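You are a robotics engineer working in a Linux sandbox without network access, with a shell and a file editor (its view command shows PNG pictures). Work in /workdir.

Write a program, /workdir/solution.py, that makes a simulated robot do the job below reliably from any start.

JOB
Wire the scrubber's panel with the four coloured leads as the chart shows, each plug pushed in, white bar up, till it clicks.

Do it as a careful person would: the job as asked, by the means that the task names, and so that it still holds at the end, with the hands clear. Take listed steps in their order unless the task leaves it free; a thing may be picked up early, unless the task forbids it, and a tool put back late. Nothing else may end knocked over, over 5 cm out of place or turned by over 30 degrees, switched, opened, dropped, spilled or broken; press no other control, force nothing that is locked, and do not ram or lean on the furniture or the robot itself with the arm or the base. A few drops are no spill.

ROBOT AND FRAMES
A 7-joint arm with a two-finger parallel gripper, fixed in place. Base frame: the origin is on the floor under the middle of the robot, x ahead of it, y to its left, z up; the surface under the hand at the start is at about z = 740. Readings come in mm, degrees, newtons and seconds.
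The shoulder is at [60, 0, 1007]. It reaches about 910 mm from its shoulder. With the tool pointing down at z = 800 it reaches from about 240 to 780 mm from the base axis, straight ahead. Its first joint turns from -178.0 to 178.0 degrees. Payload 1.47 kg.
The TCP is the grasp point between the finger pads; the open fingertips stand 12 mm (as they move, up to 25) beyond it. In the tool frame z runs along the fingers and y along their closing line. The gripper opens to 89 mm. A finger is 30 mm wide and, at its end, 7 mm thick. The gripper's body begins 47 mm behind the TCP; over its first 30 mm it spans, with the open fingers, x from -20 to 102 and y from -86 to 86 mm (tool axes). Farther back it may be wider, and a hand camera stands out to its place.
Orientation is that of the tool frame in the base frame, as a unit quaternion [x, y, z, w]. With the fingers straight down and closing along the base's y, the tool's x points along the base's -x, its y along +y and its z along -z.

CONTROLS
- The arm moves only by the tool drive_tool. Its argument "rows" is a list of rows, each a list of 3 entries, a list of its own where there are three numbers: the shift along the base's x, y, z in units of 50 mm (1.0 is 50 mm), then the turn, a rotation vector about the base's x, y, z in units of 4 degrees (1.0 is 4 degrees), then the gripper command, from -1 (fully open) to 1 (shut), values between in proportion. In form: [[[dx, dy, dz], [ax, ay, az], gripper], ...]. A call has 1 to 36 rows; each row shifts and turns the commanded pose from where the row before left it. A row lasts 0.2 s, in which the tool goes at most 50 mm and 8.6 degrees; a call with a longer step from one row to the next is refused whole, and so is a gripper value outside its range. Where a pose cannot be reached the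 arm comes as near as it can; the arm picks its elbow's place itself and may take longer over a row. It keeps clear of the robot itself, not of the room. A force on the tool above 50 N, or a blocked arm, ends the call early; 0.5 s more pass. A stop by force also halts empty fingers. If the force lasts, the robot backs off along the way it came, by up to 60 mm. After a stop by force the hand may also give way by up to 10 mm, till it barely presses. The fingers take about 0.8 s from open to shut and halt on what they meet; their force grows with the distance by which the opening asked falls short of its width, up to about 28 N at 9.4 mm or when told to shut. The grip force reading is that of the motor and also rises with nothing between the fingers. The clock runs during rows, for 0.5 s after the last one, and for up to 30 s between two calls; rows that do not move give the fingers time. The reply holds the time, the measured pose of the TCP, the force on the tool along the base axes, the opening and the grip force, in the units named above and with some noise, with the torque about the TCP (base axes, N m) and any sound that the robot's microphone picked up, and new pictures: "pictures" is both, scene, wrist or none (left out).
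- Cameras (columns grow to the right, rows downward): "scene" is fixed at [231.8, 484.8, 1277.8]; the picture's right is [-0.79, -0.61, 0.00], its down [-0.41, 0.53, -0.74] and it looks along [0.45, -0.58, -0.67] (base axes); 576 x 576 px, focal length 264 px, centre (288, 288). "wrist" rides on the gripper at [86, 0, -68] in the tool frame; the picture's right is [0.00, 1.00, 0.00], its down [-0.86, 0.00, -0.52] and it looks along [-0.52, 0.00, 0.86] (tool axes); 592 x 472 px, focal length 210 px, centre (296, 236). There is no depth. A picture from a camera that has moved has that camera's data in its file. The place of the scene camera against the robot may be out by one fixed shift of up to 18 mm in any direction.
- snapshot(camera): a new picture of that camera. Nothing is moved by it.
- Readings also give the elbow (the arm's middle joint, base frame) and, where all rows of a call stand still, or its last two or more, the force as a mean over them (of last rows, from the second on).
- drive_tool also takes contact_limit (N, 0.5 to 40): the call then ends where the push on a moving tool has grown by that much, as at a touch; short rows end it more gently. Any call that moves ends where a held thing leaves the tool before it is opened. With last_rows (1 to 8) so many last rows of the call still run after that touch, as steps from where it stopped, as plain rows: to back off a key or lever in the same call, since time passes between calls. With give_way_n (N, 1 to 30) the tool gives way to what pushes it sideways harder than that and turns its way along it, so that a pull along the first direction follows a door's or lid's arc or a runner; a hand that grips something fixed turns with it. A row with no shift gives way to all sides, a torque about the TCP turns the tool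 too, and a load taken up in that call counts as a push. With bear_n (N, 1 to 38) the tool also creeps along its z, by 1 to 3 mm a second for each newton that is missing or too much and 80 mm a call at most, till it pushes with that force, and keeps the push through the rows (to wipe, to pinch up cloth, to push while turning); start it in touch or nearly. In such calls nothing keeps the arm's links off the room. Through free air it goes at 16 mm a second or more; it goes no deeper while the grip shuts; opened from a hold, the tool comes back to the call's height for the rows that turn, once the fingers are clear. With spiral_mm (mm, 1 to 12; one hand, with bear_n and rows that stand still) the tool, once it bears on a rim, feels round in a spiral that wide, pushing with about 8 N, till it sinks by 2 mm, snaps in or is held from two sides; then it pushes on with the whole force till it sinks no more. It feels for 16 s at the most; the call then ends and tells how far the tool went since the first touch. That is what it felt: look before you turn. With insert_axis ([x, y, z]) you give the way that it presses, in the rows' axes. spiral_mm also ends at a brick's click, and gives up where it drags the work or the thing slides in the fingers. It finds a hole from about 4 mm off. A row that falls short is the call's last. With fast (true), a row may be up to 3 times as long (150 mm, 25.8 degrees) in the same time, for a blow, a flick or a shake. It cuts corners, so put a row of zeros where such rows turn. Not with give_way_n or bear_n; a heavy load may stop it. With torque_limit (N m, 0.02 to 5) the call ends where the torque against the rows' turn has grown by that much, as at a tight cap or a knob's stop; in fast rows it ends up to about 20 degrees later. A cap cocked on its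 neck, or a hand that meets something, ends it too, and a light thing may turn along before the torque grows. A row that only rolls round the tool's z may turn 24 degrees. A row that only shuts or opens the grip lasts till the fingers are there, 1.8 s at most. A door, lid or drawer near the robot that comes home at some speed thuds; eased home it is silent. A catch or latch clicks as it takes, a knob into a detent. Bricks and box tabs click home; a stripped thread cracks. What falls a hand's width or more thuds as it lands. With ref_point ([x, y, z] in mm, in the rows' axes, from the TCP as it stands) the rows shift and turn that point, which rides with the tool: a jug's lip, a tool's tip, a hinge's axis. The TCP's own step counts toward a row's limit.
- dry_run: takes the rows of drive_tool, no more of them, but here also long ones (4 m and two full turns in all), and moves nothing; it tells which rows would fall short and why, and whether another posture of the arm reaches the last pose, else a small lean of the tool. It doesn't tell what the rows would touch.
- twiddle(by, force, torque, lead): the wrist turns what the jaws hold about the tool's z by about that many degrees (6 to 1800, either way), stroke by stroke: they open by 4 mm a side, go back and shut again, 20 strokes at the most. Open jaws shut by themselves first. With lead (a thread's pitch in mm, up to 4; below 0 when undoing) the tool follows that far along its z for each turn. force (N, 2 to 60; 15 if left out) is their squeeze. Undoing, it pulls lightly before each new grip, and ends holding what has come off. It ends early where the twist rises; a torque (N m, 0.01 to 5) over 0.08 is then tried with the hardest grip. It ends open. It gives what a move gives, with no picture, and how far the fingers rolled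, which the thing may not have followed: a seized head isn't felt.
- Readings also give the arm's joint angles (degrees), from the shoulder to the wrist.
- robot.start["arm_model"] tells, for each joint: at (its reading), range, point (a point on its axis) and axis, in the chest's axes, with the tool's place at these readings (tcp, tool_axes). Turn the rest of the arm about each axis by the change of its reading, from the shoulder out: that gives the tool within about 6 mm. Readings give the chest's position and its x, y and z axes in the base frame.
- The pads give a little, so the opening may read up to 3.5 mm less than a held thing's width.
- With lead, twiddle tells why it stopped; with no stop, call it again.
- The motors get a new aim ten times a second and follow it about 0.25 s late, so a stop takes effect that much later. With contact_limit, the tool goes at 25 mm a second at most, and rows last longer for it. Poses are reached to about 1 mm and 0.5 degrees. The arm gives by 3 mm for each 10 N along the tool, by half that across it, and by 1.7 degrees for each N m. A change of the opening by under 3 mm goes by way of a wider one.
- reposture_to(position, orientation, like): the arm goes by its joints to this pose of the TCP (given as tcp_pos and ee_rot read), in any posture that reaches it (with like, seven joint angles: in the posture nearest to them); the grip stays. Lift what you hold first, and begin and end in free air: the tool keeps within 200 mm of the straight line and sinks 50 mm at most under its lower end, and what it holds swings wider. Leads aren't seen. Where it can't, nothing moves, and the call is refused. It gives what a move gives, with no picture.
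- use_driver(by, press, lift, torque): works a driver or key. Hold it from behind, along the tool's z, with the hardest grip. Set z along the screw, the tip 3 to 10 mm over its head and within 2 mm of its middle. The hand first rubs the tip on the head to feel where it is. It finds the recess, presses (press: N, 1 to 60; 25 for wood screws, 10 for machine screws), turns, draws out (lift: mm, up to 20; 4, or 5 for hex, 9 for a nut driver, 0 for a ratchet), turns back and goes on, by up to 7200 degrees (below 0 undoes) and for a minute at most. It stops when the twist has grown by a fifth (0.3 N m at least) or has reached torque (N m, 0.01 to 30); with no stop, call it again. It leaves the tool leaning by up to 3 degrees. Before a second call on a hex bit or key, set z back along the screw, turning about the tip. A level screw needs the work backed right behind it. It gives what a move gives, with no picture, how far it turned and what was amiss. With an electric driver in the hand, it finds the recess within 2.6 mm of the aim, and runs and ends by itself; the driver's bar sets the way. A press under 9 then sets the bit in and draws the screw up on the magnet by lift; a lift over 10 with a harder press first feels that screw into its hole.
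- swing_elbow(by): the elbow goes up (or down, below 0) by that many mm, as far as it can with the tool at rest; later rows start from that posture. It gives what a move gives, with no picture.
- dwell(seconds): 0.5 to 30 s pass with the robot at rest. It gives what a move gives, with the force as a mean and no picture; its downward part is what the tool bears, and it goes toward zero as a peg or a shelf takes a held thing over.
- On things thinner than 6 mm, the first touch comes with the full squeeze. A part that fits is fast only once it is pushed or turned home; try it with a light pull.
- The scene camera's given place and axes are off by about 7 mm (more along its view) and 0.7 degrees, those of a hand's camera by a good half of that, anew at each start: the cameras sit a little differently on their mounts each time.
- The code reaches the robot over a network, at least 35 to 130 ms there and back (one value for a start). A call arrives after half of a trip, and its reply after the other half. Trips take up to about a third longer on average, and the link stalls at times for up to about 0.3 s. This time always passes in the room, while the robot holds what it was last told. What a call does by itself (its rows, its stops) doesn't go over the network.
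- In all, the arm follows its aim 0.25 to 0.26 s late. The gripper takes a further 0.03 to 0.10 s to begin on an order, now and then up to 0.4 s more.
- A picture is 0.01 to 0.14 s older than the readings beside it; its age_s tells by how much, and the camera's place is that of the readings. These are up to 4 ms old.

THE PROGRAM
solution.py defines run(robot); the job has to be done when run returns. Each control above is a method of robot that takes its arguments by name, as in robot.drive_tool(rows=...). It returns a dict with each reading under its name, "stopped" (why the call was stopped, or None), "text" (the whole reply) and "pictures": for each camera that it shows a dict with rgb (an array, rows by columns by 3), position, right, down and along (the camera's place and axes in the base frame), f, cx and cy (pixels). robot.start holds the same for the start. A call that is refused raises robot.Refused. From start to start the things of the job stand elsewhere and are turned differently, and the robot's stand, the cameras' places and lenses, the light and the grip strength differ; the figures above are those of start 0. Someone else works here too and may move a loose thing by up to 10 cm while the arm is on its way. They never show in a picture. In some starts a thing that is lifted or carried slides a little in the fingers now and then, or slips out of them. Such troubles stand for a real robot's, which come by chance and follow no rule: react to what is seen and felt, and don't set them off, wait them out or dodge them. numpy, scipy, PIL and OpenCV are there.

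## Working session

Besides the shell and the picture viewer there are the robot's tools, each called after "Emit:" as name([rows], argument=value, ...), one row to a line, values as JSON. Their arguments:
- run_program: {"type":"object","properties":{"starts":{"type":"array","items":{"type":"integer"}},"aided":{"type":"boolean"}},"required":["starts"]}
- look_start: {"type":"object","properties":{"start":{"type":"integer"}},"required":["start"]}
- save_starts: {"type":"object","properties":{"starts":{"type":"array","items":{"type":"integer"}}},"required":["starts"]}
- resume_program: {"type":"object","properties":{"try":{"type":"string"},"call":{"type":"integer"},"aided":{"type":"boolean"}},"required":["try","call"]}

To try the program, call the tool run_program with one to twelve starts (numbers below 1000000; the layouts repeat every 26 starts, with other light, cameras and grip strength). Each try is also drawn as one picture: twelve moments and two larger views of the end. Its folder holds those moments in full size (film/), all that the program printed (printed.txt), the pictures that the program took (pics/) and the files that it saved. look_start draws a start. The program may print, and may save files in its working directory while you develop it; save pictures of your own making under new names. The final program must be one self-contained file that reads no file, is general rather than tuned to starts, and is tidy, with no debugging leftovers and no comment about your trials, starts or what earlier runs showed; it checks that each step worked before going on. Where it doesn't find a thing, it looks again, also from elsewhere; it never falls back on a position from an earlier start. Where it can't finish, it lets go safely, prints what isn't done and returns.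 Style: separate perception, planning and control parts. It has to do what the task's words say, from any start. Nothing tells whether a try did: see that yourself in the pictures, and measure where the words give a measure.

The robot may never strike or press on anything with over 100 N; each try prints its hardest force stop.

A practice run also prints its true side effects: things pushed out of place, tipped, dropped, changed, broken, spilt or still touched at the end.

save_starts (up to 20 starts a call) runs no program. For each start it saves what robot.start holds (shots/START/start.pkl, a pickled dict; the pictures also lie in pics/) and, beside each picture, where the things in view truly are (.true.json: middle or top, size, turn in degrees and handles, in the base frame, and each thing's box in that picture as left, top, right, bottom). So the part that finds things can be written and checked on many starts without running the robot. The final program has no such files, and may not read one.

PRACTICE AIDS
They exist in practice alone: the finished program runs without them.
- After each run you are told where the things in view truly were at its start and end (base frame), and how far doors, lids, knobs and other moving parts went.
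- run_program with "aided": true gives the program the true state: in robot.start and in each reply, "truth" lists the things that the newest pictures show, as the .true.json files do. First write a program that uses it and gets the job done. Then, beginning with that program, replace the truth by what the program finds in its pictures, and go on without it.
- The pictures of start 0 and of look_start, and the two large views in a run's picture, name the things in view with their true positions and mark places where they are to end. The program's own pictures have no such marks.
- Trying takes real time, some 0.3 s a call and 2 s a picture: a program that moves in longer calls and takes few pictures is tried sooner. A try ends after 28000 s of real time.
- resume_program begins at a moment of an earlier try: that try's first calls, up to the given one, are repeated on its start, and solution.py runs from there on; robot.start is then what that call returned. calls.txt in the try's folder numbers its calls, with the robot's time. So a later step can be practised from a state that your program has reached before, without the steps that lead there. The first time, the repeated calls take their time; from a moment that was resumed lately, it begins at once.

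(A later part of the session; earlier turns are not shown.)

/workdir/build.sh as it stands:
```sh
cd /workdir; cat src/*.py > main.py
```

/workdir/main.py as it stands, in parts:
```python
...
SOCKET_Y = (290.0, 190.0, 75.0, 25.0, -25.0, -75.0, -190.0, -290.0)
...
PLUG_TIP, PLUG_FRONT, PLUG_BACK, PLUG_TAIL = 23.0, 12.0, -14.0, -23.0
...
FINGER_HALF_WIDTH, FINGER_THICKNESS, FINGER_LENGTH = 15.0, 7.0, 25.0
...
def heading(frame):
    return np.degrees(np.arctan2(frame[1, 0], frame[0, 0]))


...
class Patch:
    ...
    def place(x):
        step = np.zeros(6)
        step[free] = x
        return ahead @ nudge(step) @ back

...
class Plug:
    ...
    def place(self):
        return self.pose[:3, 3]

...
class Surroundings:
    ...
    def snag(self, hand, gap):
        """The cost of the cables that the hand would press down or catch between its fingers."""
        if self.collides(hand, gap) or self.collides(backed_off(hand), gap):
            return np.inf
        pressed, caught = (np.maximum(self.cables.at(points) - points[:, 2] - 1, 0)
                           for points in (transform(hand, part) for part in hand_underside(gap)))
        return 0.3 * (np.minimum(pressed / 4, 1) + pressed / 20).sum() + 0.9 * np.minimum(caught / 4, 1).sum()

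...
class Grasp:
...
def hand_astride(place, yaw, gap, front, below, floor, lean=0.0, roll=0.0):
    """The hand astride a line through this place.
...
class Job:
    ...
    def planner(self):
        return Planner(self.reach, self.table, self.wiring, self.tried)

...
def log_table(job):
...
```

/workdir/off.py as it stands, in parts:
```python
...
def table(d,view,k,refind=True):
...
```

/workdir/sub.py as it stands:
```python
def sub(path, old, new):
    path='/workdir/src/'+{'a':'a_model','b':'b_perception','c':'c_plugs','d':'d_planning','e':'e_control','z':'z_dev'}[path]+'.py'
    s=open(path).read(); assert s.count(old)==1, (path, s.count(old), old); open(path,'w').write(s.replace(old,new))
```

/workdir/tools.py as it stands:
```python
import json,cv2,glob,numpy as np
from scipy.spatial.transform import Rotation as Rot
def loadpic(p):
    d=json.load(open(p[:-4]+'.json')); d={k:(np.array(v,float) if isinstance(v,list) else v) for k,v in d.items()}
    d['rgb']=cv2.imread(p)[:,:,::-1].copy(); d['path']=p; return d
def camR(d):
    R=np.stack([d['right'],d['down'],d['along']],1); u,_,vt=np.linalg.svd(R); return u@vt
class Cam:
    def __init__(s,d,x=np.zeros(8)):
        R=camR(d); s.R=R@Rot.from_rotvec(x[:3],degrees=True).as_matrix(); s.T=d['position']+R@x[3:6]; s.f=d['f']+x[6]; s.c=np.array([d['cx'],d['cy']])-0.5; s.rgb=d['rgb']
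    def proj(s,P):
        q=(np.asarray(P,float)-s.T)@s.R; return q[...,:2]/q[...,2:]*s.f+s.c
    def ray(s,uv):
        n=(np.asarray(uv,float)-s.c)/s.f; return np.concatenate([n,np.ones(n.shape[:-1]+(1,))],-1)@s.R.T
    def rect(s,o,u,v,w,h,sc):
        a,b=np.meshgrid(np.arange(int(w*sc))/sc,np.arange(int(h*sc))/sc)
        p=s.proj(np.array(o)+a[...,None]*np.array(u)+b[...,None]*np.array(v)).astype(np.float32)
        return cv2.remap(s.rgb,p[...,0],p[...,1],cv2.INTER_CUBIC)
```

View /workdir/v/b.png

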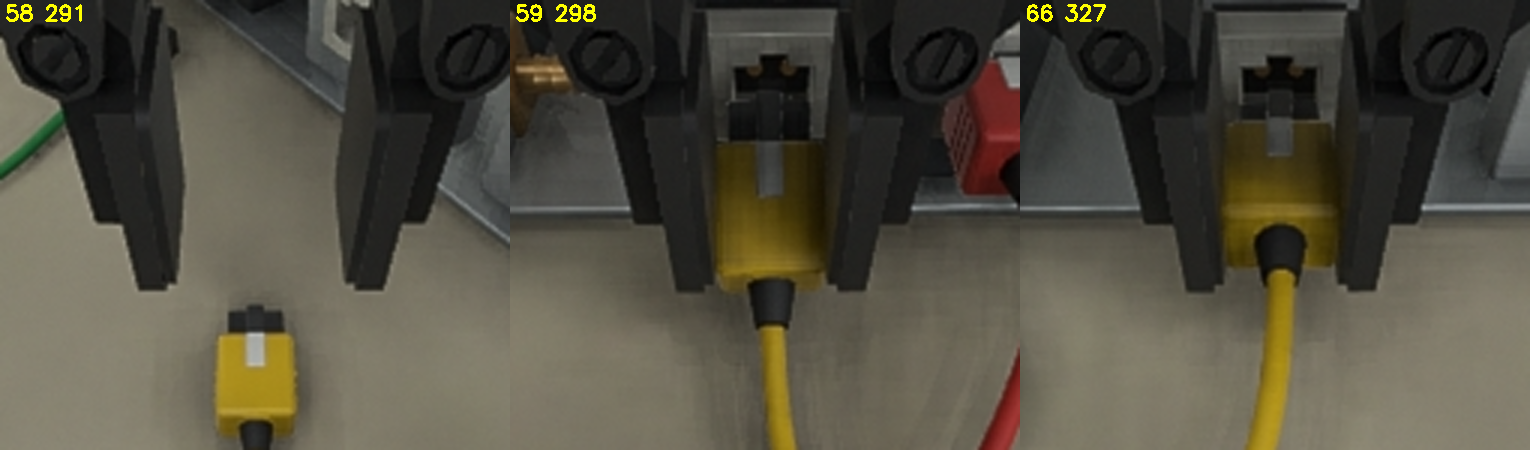

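```bash
cd /workdir && cp -r src src_v6 && python3 - <<'E'
from sub import sub
sub('e','''        self.home &= {socket for socket, plug in seated.items() if plug.place[0] > -PLUG_FRONT - 4}
        log_table(self)
''','''        self.home &= {socket for socket in seated if not self.stands_out(socket)}
        log_table(self)

    def stands_out(self, socket):
        """Whether this plug is seen to be short of home; once all are in, by even a little more than the rest."""
        depths = {socket: plug.place[0] + PLUG_FRONT for socket, plug in self.table.seated.items()}
        if len(depths) == len(SOCKET_Y) and self.planner.presses(socket) < 2:
            return depths[socket] < max(-4, np.median(list(depths.values())) - 0.9)
        return depths[socket] < -4
''')
sub('d','''    def pressing(self, socket):
        """Pushing a plug that sticks in its socket home, with the fingertips astride its boot."""
        if sum(old.kind == "press" and old.socket == socket for old in self.tried) > 3:
''','''    def presses(self, socket):
        return sum(old.kind == "press" and old.socket == socket for old in self.tried)

    def pressing(self, socket):
        """Pushing a plug that sticks in its socket home, with the fingertips astride its boot."""
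        if self.presses(socket) > 3:
''')
sub('c','if plug.match > 0.6 and -13 < offset[0] < 4','if plug.match > 0.6 + 0.018 * max(0, -offset[0] - 2) and -13 < offset[0] < 4')
sub('d','''    """The ways to take a plug's cable that hit nothing solid, the best first."""
    found = []
    for index, piece in list(enumerate(around.own_cable))[2::2]:
        for gap, back, roll in itertools.product((22.0, 14.0), (0, 180), (0, -10, 10)):
            hand = hand_astride(piece[:3, 3], heading(piece) + back, gap, FINGER_HALF_WIDTH, 8, 0.3, 0, roll)
            cost = 2 + 0.25 * index + 0.3 * (22 - gap) + 0.5 * abs(roll) + 2 * bool(back) + around.snag(hand, gap)
            found.append(Grasp(around.plug, hand, gap, cost, "cable"))
''','''    """The ways to take a plug's cable that hit nothing solid, the best first.

    A cable's height is only roughly known, so it is best to reach far below it.
    """
    found = []
    for index, piece in list(enumerate(around.own_cable))[2::2]:
        depths = [(22, 0), (8, 4)] if piece[2, 3] > 10 else [(22, 0)]
        for gap, back, roll, (below, risk) in itertools.product((22.0, 14.0), (0, 180), (0, -10, 10), depths):
            hand = hand_astride(piece[:3, 3], heading(piece) + back, gap, FINGER_HALF_WIDTH, below, 0.3, 0, roll)
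            cost = 2 + 0.25 * index + 0.3 * (22 - gap) + 0.5 * abs(roll) + 2 * bool(back) + risk
            found.append(Grasp(around.plug, hand, gap, cost + around.snag(hand, gap), "cable"))
''')
E
sh build.sh; cat off.py | head -40; grep -h -B1 -A3 "STEP drag.*cable" runs/02[05]*/log.txt | grep -E "^STEP|gap" | cut -c1-110 | awk '/^STEP/{s=$0} /^   gap/{print $2, s}' | awk '{print ($1<0.5?"MISS":"ok"), $0}' | cut -c1-110 | sort | head -70
```

```text
# offline replay of a run's surveys:  off.py run [survey numbers]
import sys,pickle,glob,time,json,cv2,numpy as np
from main import *
import main; main._file=main._print; print=main._print
from tools import loadpic
def load(run):
    d=pickle.load(open(f'runs/{run}/dev.pkl','rb'))
    L=sorted(glob.glob(f'runs/{run}/pics/*_wrist.png'),key=lambda p:int(p.split('/')[-1].split('_')[0]))[1:]
    def view(i):
        v=View(loadpic(L[i]),d['views'][i][1]); v.camera=inverse(d['frame'])@v.reported@d['mount']; v.sort_colours(d['tc']); return v
    return d,view
def table(d,view,k,refind=True):
    s=d['surveys'][k]; S=[view(i) for i in range(s['first'],s['last']+1)]; W=d['wiring']
    seated={n:Plug(*p) for n,p in s['seated'].items()}
    loose=[Plug(*p) for p in s['loose']]
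    if refind:
        known=[Plug(*p) for p in d['surveys'][k-1]['loose']] if k else []
        loose=[]
        for col in COLOURS:
            n=sum(w==col and j not in seated for j,w in enumerate(W)); loose+=find_plugs(S,col,n,seated,known) if n else []
    return S,Table(map_leads(S),loose,seated)
if __name__=='__main__':
    d,view=load(sys.argv[1])
    for k in map(int,sys.argv[2:]):
        t=time.time(); S,T=table(d,view,k); t1=time.time()
        print('--- survey',k,'seated',sorted(T.seated))
        for p in d['surveys'][k]['loose']: print('  was',describe(Plug(*p)))
        for p in T.loose: print('  now',describe(p))
        st=Planner(Reach(d['frame'],d['surveys'][k]['side']),T,d['wiring'],[]).next_step()
        class A: reply={'time_s':0}
        if st: log_step(st,A)
        print('times %.1f %.1f'%(t1-t,time.time()-t1))
MISS 0.0 STEP drag green cable -> None side 1 gap 22.0 cost 4.6/18.1 hand [-150.  -28.   42.] [83.  0.  0.] to
MISS 0.0 STEP drag red cable -> None side 1 gap 22.0 cost 22.7/61.4 hand [-72.  19.  59.] [29.  0.  0.] to [-1
MISS 0.1 STEP drag green cable -> None side 1 gap 22.0 cost 5.0/16.2 hand [-152. -100.   40.] [56.  0.  0.] to
MISS 0.1 STEP drag yellow cable -> None side -1 gap 22.0 cost 4.5/17.1 hand [-190. -115.   30.] [-77.   0.   0
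MISS 0.1 STEP drag yellow cable -> None side -1 gap 22.0 cost 4.5/19.4 hand [-190. -115.   38.] [-72.   0.   0
MISS 0.2 STEP drag yellow cable -> None side -1 gap 22.0 cost 5.0/22.1 hand [-193. -103.   40.] [-72.   0.   0
MISS 0.2 STEP drag yellow cable -> None side -1 gap 22.0 cost 5.5/24.9 hand [-198.  -93.   36.] [-69.   0.   0
ok 3.5 STEP drag green cable -> None side 1 gap 22.0 cost 3.0/14.3 hand [-112.  -32.   25.] [62.  0.  0.] to [
ok 3.5 STEP drag red cable -> None side -1 gap 22.0 cost 3.5/16.2 hand [-155.  169.   29.] [-30.   0.   0.] to
ok 3.6 STEP drag green cable -> None side 1 gap 22.0 cost 3.0/14.2 hand [-109.   15.   35.] [82.  0.  0.] to [
ok 3.6 STEP drag yellow cable -> None side -1 gap 22.0 cost 2.5/20.7 hand [-201. -140.   25.] [-84.   0.   0.]
ok 3.7 STEP drag green cable -> None side 1 gap 22.0 cost 3.5/14.3 hand [-83. -59.  26.] [-11.   0.   0.] to [
ok 3.8 STEP drag blue cable -> None side 1 gap 22.0 cost 5.0/17.7 hand [-115.  101.   25.] [-8.  0.  0.] to [-
ok 3.8 STEP drag green cable -> None side 1 gap 22.0 cost 4.5/22.2 hand [-101.  -54.   26.] [12.  0.  0.] to [
ok 3.8 STEP drag green cable -> None side 1 gap 22.0 cost 6.4/17.9 hand [-167. -119.   25.] [47.  0.  0.] to [
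ok 3.8 STEP drag yellow cable -> None side 1 gap 22.0 cost 2.5/16.6 hand [-193. -219.   25.] [18.  0.  0.] to 
ok 3.9 STEP drag green cable -> None side 1 gap 22.0 cost 3.5/20.7 hand [-81. -57.  26.] [14.  0.  0.] to [ -8
ok 3.9 STEP drag red cable -> None side -1 gap 22.0 cost 3.0/23.1 hand [-108.   74.   25.] [-48.   0.   0.] to
ok 3.9 STEP drag red cable -> None side 1 gap 14.0 cost 8.7/20.5 hand [-121.  109.   26.] [-24.   0.   0.] to 
ok 3.9 STEP drag yellow cable -> None side 1 gap 22.0 cost 6.4/17.9 hand [-168. -260.   25.] [2. 0. 0.] to [-1
ok 4.0 STEP drag blue cable -> None side 1 gap 22.0 cost 2.5/15.4 hand [-171.  253.   25.] [48.  0.  0.] to [-
ok 4.0 STEP drag red cable -> None side 1 gap 22.0 cost 4.0/22.8 hand [-99. 103.  25.] [-20.   0.   0.] to [-1
ok 4.1 STEP drag blue cable -> None side -1 gap 22.0 cost 3.0/18.0 hand [-179.  152.   25.] [-36.   0.   0.] t
ok 4.1 STEP drag blue cable -> None side 1 gap 22.0 cost 2.5/14.5 hand [-155.  191.   25.] [33.  0.  0.] to [-
ok 4.1 STEP drag green cable -> None side 1 gap 22.0 cost 6.5/16.7 hand [-174. -144.   25.] [41.  0.  0.] to [
ok 4.1 STEP drag yellow cable -> None side -1 gap 22.0 cost 3.0/15.7 hand [-175.  -99.   25.] [-63.   0.   0.]
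ok 4.1 STEP drag yellow cable -> None side -1 gap 22.0 cost 4.5/16.2 hand [-175. -114.   25.] [-70.   0.   0.]
ok 4.1 STEP drag yellow cable -> None side 1 gap 22.0 cost 3.1/17.2 hand [-193. -219.   25.] [15.  0.  0.] to 
ok 4.1 STEP drag yellow cable -> None side 1 gap 22.0 cost 6.0/17.6 hand [-169. -260.   25.] [2. 0. 0.] to [-1
ok 4.2 STEP drag blue cable -> None side 1 gap 22.0 cost 2.5/13.8 hand [-58. 179.  25.] [47.  0.  0.] to [-85.
ok 4.2 STEP drag green cable -> None side 1 gap 22.0 cost 11.6/21.6 hand [-171. -124.   25.] [77.  0.  0.] to 
ok 4.2 STEP drag green cable -> None side 1 gap 22.0 cost 5.0/16.1 hand [-162. -166.   25.] [58.  0.  0.] to [
ok 4.2 STEP drag green cable -> None side 1 gap 22.0 cost 5.5/16.0 hand [-138. -193.   25.] [34.  0.  0.] to [
ok 4.2 STEP drag red cable -> None side -1 gap 22.0 cost 9.0/21.8 hand [-121.   92.   30.] [-47.   0.   0.] to
ok 4.2 STEP drag red cable -> None side 1 gap 14.0 cost 10.3/26.0 hand [-127.  117.   25.] [-19.   0.   0.] to
ok 4.3 STEP drag green cable -> None side 1 gap 22.0 cost 4.3/21.0 hand [-95. -51.  25.] [5. 0. 0.] to [-121. 
ok 4.3 STEP drag green cable -> None side 1 gap 22.0 cost 5.2/19.4 hand [-116.  -25.   25.] [58.  0.  0.] to [
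ok 4.3 STEP drag green cable -> None side 1 gap 22.0 cost 6.2/26.0 hand [-100.  -25.   25.] [68.  0.  0.] to [
ok 4.3 STEP drag red cable -> None side 1 gap 22.0 cost 11.4/26.6 hand [-199.   85.   25.] [49.  0.  0.] to [-
ok 4.3 STEP drag red cable -> None side 1 gap 22.0 cost 5.9/18.1 hand [-196.   97.   25.] [31.  0.  0.] to [-2
ok 4.3 STEP drag yellow cable -> None side -1 gap 22.0 cost 4.0/26.2 hand [-187. -126.   25.] [-81.   0.   0.]
ok 4.3 STEP drag yellow cable -> None side 1 gap 22.0 cost 8.0/19.5 hand [ -78. -329.   28.] [ 38.   0. -10.] 
ok 4.4 STEP drag green cable -> None side -1 gap 22.0 cost 4.5/15.6 hand [-152.  -11.   25.] [-12.   0.   0.] 
ok 4.4 STEP drag green cable -> None side -1 gap 22.0 cost 5.0/22.4 hand [-177. -124.   25.] [-22.   0.   0.] 
ok 4.4 STEP drag green cable -> None side 1 gap 22.0 cost 5.0/16.3 hand [-134.  -12.   44.] [68.  0.  0.] to [
ok 4.4 STEP drag red cable -> None side -1 gap 22.0 cost 6.2/20.0 hand [-114.   72.   25.] [-44.   0.   0.] to
ok 4.4 STEP drag red cable -> None side -1 gap 22.0 cost 7.8/18.6 hand [-192.  162.   29.] [-79.   0.   0.] to
ok 4.4 STEP drag red cable -> None side 1 gap 22.0 cost 5.9/18.1 hand [-196.   96.   25.] [31.  0.  0.] to [-2
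ok 4.4 STEP drag yellow cable -> None side 1 gap 22.0 cost 3.9/15.8 hand [-166. -101.   25.] [17.  0.  0.] to 
ok 4.5 STEP drag green cable -> None side -1 gap 22.0 cost 6.0/23.3 hand [-203.  -90.   25.] [-33.   0.   0.] 
ok 4.6 STEP drag green cable -> None side -1 gap 22.0 cost 5.9/23.0 hand [-194. -125.   25.] [-22.   0.   0.] 
ok 4.6 STEP drag green cable -> None side 1 gap 22.0 cost 5.8/31.5 hand [-112.  -34.   25.] [71.  0.  0.] to [
ok 4.6 STEP drag green cable -> None side 1 gap 22.0 cost 6.0/28.6 hand [-113.  -43.   25.] [64.  0.  0.] to [
ok 4.6 STEP drag red cable -> None side 1 gap 22.0 cost 4.5/15.5 hand [-103.   93.   25.] [-32.   0.   0.] to 
ok 6.1 STEP drag green cable -> None side 1 gap 22.0 cost 24.1/34.2 hand [-146.  -29.   34.] [83.  0.  0.] to 
```

```bash
cd /workdir && python3 - <<'E'
from sub import sub
sub('e','''            viewpoints.append((min(xs[(index + effort) % 2], nearest + 10), y, z, 0, 0))''','''            x = xs[(index + effort) % 2]
            viewpoints.append((min(x, nearest + 10 - 0.7 * (max(xs) - x)), y, z, 0, 0))''')
E
sh build.sh; sed 's/np.median(list(depths.values())) - 0.9)/np.median(list(depths.values())) - 0.25)/' main.py > solution.py; diff main.py solution.py; OMP_NUM_THREADS=1 python3 off.py 025_start63 13 14 | cut -c1-150
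```

```text
1653c1653
<             return depths[socket] < max(-4, np.median(list(depths.values())) - 0.9)
---
>             return depths[socket] < max(-4, np.median(list(depths.values())) - 0.25)
--- survey 13 seated [0, 1, 2, 3, 4, 5, 7]
  was yellow [-182.6 -203.5   10.1] yaw -87.3 pitch 0.0 roll 0.0 match 0.80
  now yellow [-182.6 -203.5   10.1] yaw -87.3 pitch 0.0 roll 0.0 match 0.80
      option yellow 6 regret 0.0 cover 8.4 burden 0.0 None
      remedy yellow 6 ('drag', 'cable', 11.8)
STEP drag yellow cable -> None side -1 gap 22.0 cost 4.5/17.1 hand [-190. -115.   25.] [-77.   0.   0.] to [-102.  -58.   26.] t 0
times 3.6 4.0
--- survey 14 seated [0, 1, 2, 3, 4, 5, 7]
  was yellow [-181.6 -202.8   10.5] yaw -87.2 pitch -2.9 roll 11.1 match 0.81
  now yellow [-181.6 -202.8   10.5] yaw -87.2 pitch -2.9 roll 11.1 match 0.81
      option yellow 6 regret 0.0 cover 10.4 burden 0.0 None
      remedy yellow 6 ('drag', 'cable', 11.7)
STEP drag yellow cable -> None side -1 gap 22.0 cost 4.5/17.0 hand [-190. -115.   25.] [-72.   0.   0.] to [-101.  -58.   26.] t 0
times 3.8 3.6
```

Emit:
run_program(starts=[26,31,32,59,34,35,36,41,42,43,44,45])

```text
start 26: the program ran to its end; ended at 725 s after 389 calls; force stops 0; side effects: none; picture: runs/026_start26/film.png
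truly, at the start (base frame, mm): red lead middle [372.0, 116.0, 743.0]; red plug middle [494.0, 84.0, 748.0], turned 145.0 degrees; red plug middle [429.0, 3.0, 748.0], turned 146.0 degrees; blue lead middle [369.0, 279.0, 743.0]; blue plug middle [489.0, 316.0, 748.0], turned 173.0 degrees; blue plug middle [477.0, 213.0, 748.0], turned 178.0 degrees; yellow lead middle [413.0, -197.0, 743.0]; yellow plug middle [524.0, -138.0, 748.0], turned -179.0 degrees; yellow plug middle [531.0, -241.0, 748.0], turned 180.0 degrees; green lead middle [347.0, -126.0, 745.0]; green plug middle [464.0, -76.0, 748.0], turned -66.0 degrees; green plug middle [460.0, -185.0, 748.0], turned 177.0 degrees
truly, at the end (base frame, mm): red lead middle [467.0, 106.0, 764.0]; red plug middle [562.0, 240.0, 780.0], turned -176.0 degrees; red plug middle [562.0, -25.0, 780.0], turned -83.0 degrees; blue lead middle [458.0, 32.0, 760.0]; blue plug middle [562.0, 140.0, 780.0], turned -83.0 degrees; blue plug middle [562.0, -75.0, 780.0], turned -87.0 degrees; yellow lead middle [466.0, -107.0, 765.0]; yellow plug middle [562.0, 25.0, 780.0], turned -43.0 degrees; yellow plug middle [562.0, -240.0, 779.0], turned -22.0 degrees; green lead middle [458.0, -232.0, 759.0]; green plug middle [562.0, -125.0, 780.0], turned -170.0 degrees; green plug middle [562.0, -340.0, 780.0], turned 85.0 degrees
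Setback with a green plug: the arm was stopped: stopped in row 4: the held thing left the tool; the commanded pose is now the measured one
All eight plugs are home.

start 31: the program ran to its end; ended at 1229 s after 645 calls; force stops 0; side effects: none; picture: runs/026_start31/film.png
truly, at the start (base frame, mm): red lead middle [394.0, 291.0, 743.0]; red plug middle [415.0, 415.0, 748.0], turned -120.0 degrees; red plug middle [501.0, 357.0, 748.0], turned -119.0 degrees; blue lead middle [300.0, 437.0, 743.0]; blue plug middle [285.0, 562.0, 748.0], turned -107.0 degrees; blue plug middle [385.0, 531.0, 748.0], turned -103.0 degrees; yellow lead middle [543.0, 0.0, 742.0]; yellow plug middle [574.0, 123.0, 748.0], turned -127.0 degrees; yellow plug middle [655.0, 59.0, 748.0], turned -77.0 degrees; green lead middle [505.0, 117.0, 743.0]; green plug middle [498.0, 228.0, 748.0], turned 68.0 degrees; green plug middle [600.0, 213.0, 748.0], turned 61.0 degrees
truly, at the end (base frame, mm): red lead middle [451.0, 401.0, 780.0]; red plug middle [370.0, 565.0, 780.0], turned -127.0 degrees; red plug middle [557.0, 380.0, 780.0], turned 101.0 degrees; blue lead middle [459.0, 359.0, 781.0]; blue plug middle [439.0, 496.0, 780.0], turned -17.0 degrees; blue plug middle [592.0, 344.0, 780.0], turned 117.0 degrees; yellow lead middle [567.0, 250.0, 763.0]; yellow plug middle [521.0, 415.0, 780.0], turned -22.0 degrees; yellow plug middle [709.0, 228.0, 780.0], turned 136.0 degrees; green lead middle [620.0, 230.0, 773.0]; green plug middle [625.0, 309.0, 781.0], turned -117.0 degrees; green plug middle [777.0, 158.0, 780.0], turned 151.0 degrees
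Setback with a red plug: the arm was stopped: stopped in row 6: the held thing left the tool; the commanded pose is now the measured one
Setback with a green plug: the plug has slid too far in the fingers
All eight plugs are home.

start 32: the program ran to its end; ended at 744 s after 396 calls; force stops 0; side effects: none; picture: runs/026_start32/film.png
truly, at the start (base frame, mm): red lead middle [401.0, 298.0, 743.0]; red plug middle [444.0, 416.0, 748.0], turned -131.0 degrees; red plug middle [518.0, 344.0, 748.0], turned -130.0 degrees; blue lead middle [268.0, 512.0, 743.0]; blue plug middle [358.0, 600.0, 748.0], turned -160.0 degrees; blue plug middle [394.0, 503.0, 748.0], turned -155.0 degrees; yellow lead middle [525.0, 36.0, 743.0]; yellow plug middle [595.0, 141.0, 748.0], turned 177.0 degrees; yellow plug middle [650.0, 53.0, 748.0], turned -124.0 degrees; green lead middle [532.0, 137.0, 751.0]; green plug middle [541.0, 263.0, 748.0], turned 67.0 degrees; green plug middle [629.0, 207.0, 748.0], turned -123.0 degrees
truly, at the end (base frame, mm): red lead middle [432.0, 369.0, 763.0]; red plug middle [404.0, 532.0, 780.0], turned 126.0 degrees; red plug middle [592.0, 344.0, 780.0], turned 106.0 degrees; blue lead middle [478.0, 311.0, 759.0]; blue plug middle [475.0, 461.0, 780.0], turned 135.0 degrees; blue plug middle [627.0, 309.0, 780.0], turned 131.0 degrees; yellow lead middle [582.0, 218.0, 765.0]; yellow plug middle [557.0, 380.0, 780.0], turned -18.0 degrees; yellow plug middle [744.0, 192.0, 780.0], turned 127.0 degrees; green lead middle [671.0, 122.0, 765.0]; green plug middle [663.0, 273.0, 780.0], turned 73.0 degrees; green plug middle [815.0, 121.0, 780.0], turned -39.0 degrees
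Setback with a red plug: something is under the fingers
Setback with a red plug: the arm was stopped: stopped in row 5: the held thing left the tool; the commanded pose is now the measured one
All eight plugs are home.

start 59: the program ran to its end; ended at 794 s after 422 calls; force stops 0; side effects: none; picture: runs/026_start59/film.png
truly, at the start (base frame, mm): red lead middle [410.0, 233.0, 743.0]; red plug middle [405.0, 359.0, 748.0], turned -108.0 degrees; red plug middle [501.0, 320.0, 748.0], turned -108.0 degrees; blue lead middle [307.0, 347.0, 743.0]; blue plug middle [291.0, 472.0, 748.0], turned -107.0 degrees; blue plug middle [391.0, 442.0, 748.0], turned -102.0 degrees; yellow lead middle [628.0, 10.0, 743.0]; yellow plug middle [699.0, 115.0, 748.0], turned -153.0 degrees; yellow plug middle [753.0, 26.0, 748.0], turned -149.0 degrees; green lead middle [522.0, 120.0, 743.0]; green plug middle [551.0, 242.0, 748.0], turned -126.0 degrees; green plug middle [633.0, 179.0, 748.0], turned -130.0 degrees
truly, at the end (base frame, mm): red lead middle [398.0, 336.0, 759.0]; red plug middle [369.0, 496.0, 780.0], turned -45.0 degrees; red plug middle [557.0, 309.0, 780.0], turned -43.0 degrees; blue lead middle [442.0, 276.0, 761.0]; blue plug middle [440.0, 426.0, 780.0], turned -56.0 degrees; blue plug middle [592.0, 273.0, 780.0], turned 43.0 degrees; yellow lead middle [557.0, 177.0, 762.0]; yellow plug middle [521.0, 344.0, 780.0], turned -34.0 degrees; yellow plug middle [709.0, 157.0, 781.0], turned -90.0 degrees; green lead middle [618.0, 119.0, 763.0]; green plug middle [627.0, 238.0, 780.0], turned 178.0 degrees; green plug middle [779.0, 86.0, 780.0], turned 147.0 degrees
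No picture from there: a call was refused: it found no way there; nothing moved
Setback with a blue plug: a call was refused: it found no way there; nothing moved
All eight plugs are home.

start 34: the program ran to its end; ended at 882 s after 428 calls; force stops 0; side effects: none; picture: runs/026_start34/film.png
truly, at the start (base frame, mm): red lead middle [293.0, 408.0, 743.0]; red plug middle [393.0, 485.0, 748.0], turned -167.0 degrees; red plug middle [417.0, 384.0, 748.0], turned -177.0 degrees; blue lead middle [184.0, 366.0, 743.0]; blue plug middle [239.0, 480.0, 748.0], turned -141.0 degrees; blue plug middle [306.0, 400.0, 749.0], turned -140.0 degrees; yellow lead middle [573.0, 10.0, 743.0]; yellow plug middle [585.0, 136.0, 748.0], turned -135.0 degrees; yellow plug middle [676.0, 84.0, 748.0], turned -107.0 degrees; green lead middle [484.0, 257.0, 743.0]; green plug middle [592.0, 322.0, 748.0], turned -172.0 degrees; green plug middle [604.0, 219.0, 748.0], turned -176.0 degrees
truly, at the end (base frame, mm): red lead middle [361.0, 441.0, 764.0]; red plug middle [334.0, 602.0, 780.0], turned 58.0 degrees; red plug middle [521.0, 415.0, 780.0], turned -30.0 degrees; blue lead middle [408.0, 382.0, 759.0]; blue plug middle [405.0, 532.0, 780.0], turned 66.0 degrees; blue plug middle [557.0, 380.0, 780.0], turned 17.0 degrees; yellow lead middle [513.0, 290.0, 758.0]; yellow plug middle [486.0, 450.0, 779.0], turned 43.0 degrees
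Setback with a blue plug: the arm was stopped: stopped in row 5: the held thing left the tool; the commanded pose is now the measured one
All eight plugs are home.

start 35: the program ran to its end; ended at 703 s after 357 calls; force stops 0; side effects: none; picture: runs/026_start35/film.png
truly, at the start (base frame, mm): red lead middle [269.0, 294.0, 743.0]; red plug middle [318.0, 411.0, 748.0], turned -133.0 degrees; red plug middle [389.0, 335.0, 748.0], turned -132.0 degrees; blue lead middle [152.0, 499.0, 743.0]; blue plug middle [216.0, 608.0, 748.0], turned -144.0 degrees; blue plug middle [276.0, 523.0, 748.0], turned -140.0 degrees; yellow lead middle [585.0, 61.0, 743.0]; yellow plug middle [640.0, 175.0, 748.0], turned -145.0 degrees; yellow plug middle [707.0, 94.0, 748.0], turned -142.0 degrees; green lead middle [415.0, 260.0, 743.0]; green plug middle [460.0, 377.0, 748.0], turned -134.0 degrees; green plug middle [533.0, 303.0, 748.0], turned -138.0 degrees
truly, at the end (base frame, mm): red lead middle [326.0, 406.0, 763.0]; red plug middle [486.0, 380.0, 780.0], turned 16.0 degrees; blue lead middle [373.0, 346.0, 761.0]; blue plug middle [521.0, 344.0, 780.0], turned -144.0 degrees; yellow lead middle [476.0, 254.0, 763.0]; yellow plug middle [451.0, 415.0, 780.0], turned 10.0 degrees; yellow plug middle [638.0, 228.0, 780.0], turned 127.0 degrees; green lead middle [559.0, 160.0, 759.0]; green plug middle [557.0, 309.0, 780.0], turned -41.0 degrees; green plug middle [709.0, 157.0, 780.0], turned -12.0 degrees
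All eight plugs are home.

start 36: the program ran to its end; ended at 770 s after 392 calls; force stops 0; side effects: none; picture: runs/026_start36/film.png
truly, at the start (base frame, mm): red lead middle [362.0, 253.0, 743.0]; red plug middle [399.0, 374.0, 748.0], turned -126.0 degrees; red plug middle [477.0, 305.0, 748.0], turned -123.0 degrees; blue lead middle [234.0, 302.0, 744.0]; blue plug middle [318.0, 396.0, 748.0], turned -152.0 degrees; blue plug middle [361.0, 302.0, 748.0], turned -156.0 degrees; yellow lead middle [548.0, -26.0, 743.0]; yellow plug middle [619.0, 79.0, 748.0], turned -161.0 degrees; yellow plug middle [673.0, -10.0, 748.0], turned -140.0 degrees; green lead middle [544.0, 126.0, 743.0]; green plug middle [602.0, 238.0, 748.0], turned -140.0 degrees; green plug middle [667.0, 156.0, 748.0], turned -144.0 degrees
truly, at the end (base frame, mm): red lead middle [362.0, 370.0, 764.0]; red plug middle [334.0, 532.0, 780.0], turned -26.0 degrees; red plug middle [521.0, 344.0, 780.0], turned 131.0 degrees; blue lead middle [408.0, 311.0, 759.0]; blue plug middle [405.0, 461.0, 780.0], turned -102.0 degrees; blue plug middle [557.0, 309.0, 780.0], turned 104.0 degrees; yellow lead middle [511.0, 220.0, 762.0]; yellow plug middle [486.0, 380.0, 780.0], turned 25.0 degrees; yellow plug middle [673.0, 192.0, 780.0], turned -9.0 degrees; green lead middle [594.0, 124.0, 760.0]; green plug middle [592.0, 274.0, 780.0], turned 94.0 degrees; green plug middle [744.0, 122.0, 780.0], turned 134.0 degrees
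Setback with a blue plug: the arm was stopped: stopped in row 17: the force on the tool changed by as much as was asked; the commanded pose now lies on the row's line, as far along as the tool got
All eight plugs are home.

start 41: the program ran to its end; ended at 1015 s after 513 calls; force stops 0; side effects: none; picture: runs/026_start41/film.png
truly, at the start (base frame, mm): red lead middle [371.0, 353.0, 743.0]; red plug middle [421.0, 469.0, 748.0], turned -134.0 degrees; red plug middle [491.0, 392.0, 748.0], turned -133.0 degrees; blue lead middle [179.0, 575.0, 743.0]; blue plug middle [275.0, 657.0, 748.0], turned -164.0 degrees; blue plug middle [304.0, 557.0, 748.0], turned -159.0 degrees; yellow lead middle [602.0, 33.0, 743.0]; yellow plug middle [657.0, 136.0, 748.0], turned -147.0 degrees; yellow plug middle [715.0, 87.0, 748.0], turned -141.0 degrees; green lead middle [555.0, 188.0, 743.0]; green plug middle [547.0, 313.0, 748.0], turned -107.0 degrees; green plug middle [644.0, 278.0, 748.0], turned -117.0 degrees
truly, at the end (base frame, mm): red lead middle [362.0, 440.0, 762.0]; red plug middle [334.0, 602.0, 779.0], turned 25.0 degrees; red plug middle [521.0, 415.0, 780.0], turned -42.0 degrees; blue lead middle [408.0, 382.0, 760.0]; blue plug middle [405.0, 532.0, 780.0], turned 93.0 degrees; blue plug middle [557.0, 380.0, 780.0], turned 73.0 degrees; yellow lead middle [511.0, 291.0, 760.0]; yellow plug middle [486.0, 450.0, 780.0], turned -37.0 degrees; yellow plug middle [673.0, 263.0, 780.0], turned 74.0 degrees; green lead middle [594.0, 195.0, 759.0]; green plug middle [592.0, 344.0, 780.0], turned -6.0 degrees; green plug middle [744.0, 192.0, 780.0], turned 135.0 degrees
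Setback with a green plug: the plug has slid too far in the fingers
Setback with a yellow plug: the plug has slid too far in the fingers
All eight plugs are home.

start 42: the program ran to its end; ended at 692 s after 350 calls; force stops 0; side effects: none; picture: runs/026_start42/film.png
truly, at the start (base frame, mm): red lead middle [275.0, 291.0, 743.0]; red plug middle [345.0, 396.0, 748.0], turned -145.0 degrees; red plug middle [400.0, 308.0, 748.0], turned -143.0 degrees; blue lead middle [200.0, 420.0, 743.0]; blue plug middle [256.0, 533.0, 748.0], turned -141.0 degrees; blue plug middle [322.0, 452.0, 748.0], turned -136.0 degrees; yellow lead middle [524.0, 84.0, 743.0]; yellow plug middle [610.0, 177.0, 748.0], turned -162.0 degrees; yellow plug middle [651.0, 81.0, 748.0], turned -158.0 degrees; green lead middle [424.0, 240.0, 743.0]; green plug middle [524.0, 317.0, 748.0], turned 13.0 degrees; green plug middle [547.0, 216.0, 748.0], turned 13.0 degrees
truly, at the end (base frame, mm): red lead middle [326.0, 405.0, 763.0]; red plug middle [299.0, 567.0, 780.0], turned -67.0 degrees; red plug middle [486.0, 380.0, 780.0], turned 177.0 degrees; blue lead middle [373.0, 346.0, 760.0]; blue plug middle [369.0, 496.0, 780.0], turned 46.0 degrees; blue plug middle [521.0, 344.0, 780.0], turned 167.0 degrees; yellow lead middle [477.0, 253.0, 763.0]; yellow plug middle [451.0, 415.0, 780.0], turned 98.0 degrees; yellow plug middle [638.0, 228.0, 780.0], turned -85.0 degrees; green lead middle [559.0, 160.0, 759.0]; green plug middle [557.0, 309.0, 780.0], turned 105.0 degrees; green plug middle [709.0, 157.0, 780.0], turned 59.0 degrees
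All eight plugs are home.

start 43: the program ran to its end; ended at 618 s after 323 calls; force stops 0; side effects: none; picture: runs/026_start43/film.png
truly, at the start (base frame, mm): red lead middle [373.0, 214.0, 743.0]; red plug middle [376.0, 340.0, 748.0], turned -112.0 degrees; red plug middle [470.0, 295.0, 748.0], turned -111.0 degrees; blue lead middle [246.0, 306.0, 743.0]; blue plug middle [240.0, 432.0, 748.0], turned -111.0 degrees; blue plug middle [337.0, 394.0, 748.0], turned -107.0 degrees; yellow lead middle [559.0, 64.0, 743.0]; yellow plug middle [668.0, 125.0, 748.0], turned -175.0 degrees; yellow plug middle [679.0, 22.0, 748.0], turned -149.0 degrees; green lead middle [484.0, 101.0, 745.0]; green plug middle [519.0, 223.0, 748.0], turned -91.0 degrees; green plug middle [597.0, 155.0, 748.0], turned -131.0 degrees
truly, at the end (base frame, mm): red lead middle [362.0, 369.0, 763.0]; red plug middle [334.0, 532.0, 780.0], turned -42.0 degrees; red plug middle [521.0, 344.0, 780.0], turned 121.0 degrees; blue lead middle [408.0, 311.0, 759.0]; blue plug middle [405.0, 461.0, 780.0], turned 81.0 degrees; blue plug middle [557.0, 309.0, 780.0], turned 122.0 degrees; yellow lead middle [512.0, 219.0, 763.0]; yellow plug middle [486.0, 380.0, 780.0], turned 106.0 degrees; yellow plug middle [673.0, 192.0, 780.0], turned 135.0 degrees; green lead middle [594.0, 125.0, 760.0]; green plug middle [592.0, 274.0, 780.0], turned 129.0 degrees; green plug middle [744.0, 122.0, 780.0], turned 123.0 degrees
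All eight plugs are home.

start 44: the program ran to its end; ended at 713 s after 390 calls; force stops 0; side effects: none; picture: runs/026_start44/film.png
truly, at the start (base frame, mm): red lead middle [375.0, -83.0, 743.0]; red plug middle [481.0, -16.0, 748.0], turned -165.0 degrees; red plug middle [497.0, -118.0, 748.0], turned -159.0 degrees; blue lead middle [409.0, 161.0, 743.0]; blue plug middle [530.0, 199.0, 748.0], turned 174.0 degrees; blue plug middle [518.0, 96.0, 748.0], turned 178.0 degrees; yellow lead middle [360.0, -358.0, 743.0]; yellow plug middle [486.0, -360.0, 748.0], turned 150.0 degrees; yellow plug middle [442.0, -455.0, 748.0], turned 153.0 degrees; green lead middle [341.0, -201.0, 743.0]; green plug middle [464.0, -166.0, 748.0], turned 164.0 degrees; green plug middle [445.0, -268.0, 748.0], turned 166.0 degrees
truly, at the end (base frame, mm): red lead middle [467.0, 6.0, 762.0]; red plug middle [562.0, 140.0, 780.0], turned 18.0 degrees; red plug middle [562.0, -125.0, 779.0], turned 26.0 degrees; blue lead middle [458.0, -68.0, 758.0]; blue plug middle [562.0, 40.0, 779.0], turned 0.0 degrees; blue plug middle [562.0, -175.0, 780.0], turned 87.0 degrees; yellow lead middle [466.0, -210.0, 767.0]; yellow plug middle [562.0, -75.0, 780.0], turned -137.0 degrees; yellow plug middle [561.0, -340.0, 781.0], turned -175.0 degrees; green lead middle [458.0, -331.0, 761.0]; green plug middle [562.0, -225.0, 780.0], turned -73.0 degrees; green plug middle [562.0, -440.0, 781.0], turned -176.0 degrees
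Setback with a green plug: something is under the fingers
Setback with a yellow plug: something is under the fingers
Setback with a yellow plug: something is under the fingers
All eight plugs are home.

start 45: the program ran to its end; ended at 897 s after 450 calls; force stops 0; side effects: none; picture: runs/026_start45/film.png
truly, at the start (base frame, mm): red lead middle [433.0, 234.0, 743.0]; red plug middle [409.0, 358.0, 748.0], turned -100.0 degrees; red plug middle [510.0, 334.0, 748.0], turned -99.0 degrees; blue lead middle [235.0, 507.0, 743.0]; blue plug middle [295.0, 618.0, 748.0], turned -142.0 degrees; blue plug middle [358.0, 536.0, 748.0], turned -138.0 degrees; yellow lead middle [596.0, 18.0, 745.0]; yellow plug middle [608.0, 146.0, 749.0], turned -118.0 degrees; yellow plug middle [693.0, 92.0, 748.0], turned -134.0 degrees; green lead middle [592.0, 145.0, 743.0]; green plug middle [562.0, 267.0, 748.0], turned -97.0 degrees; green plug middle [664.0, 248.0, 748.0], turned -103.0 degrees
truly, at the end (base frame, mm): red lead middle [396.0, 405.0, 764.0]; red plug middle [369.0, 567.0, 779.0], turned 65.0 degrees; red plug middle [556.0, 380.0, 780.0], turned -174.0 degrees; blue lead middle [443.0, 347.0, 759.0]; blue plug middle [440.0, 496.0, 780.0], turned -29.0 degrees; blue plug middle [592.0, 344.0, 779.0], turned 46.0 degrees; yellow lead middle [547.0, 254.0, 761.0]; yellow plug middle [521.0, 415.0, 780.0], turned 17.0 degrees; green lead middle [630.0, 160.0, 759.0]; green plug middle [627.0, 309.0, 780.0], turned 87.0 degrees
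All eight plugs are home.
```

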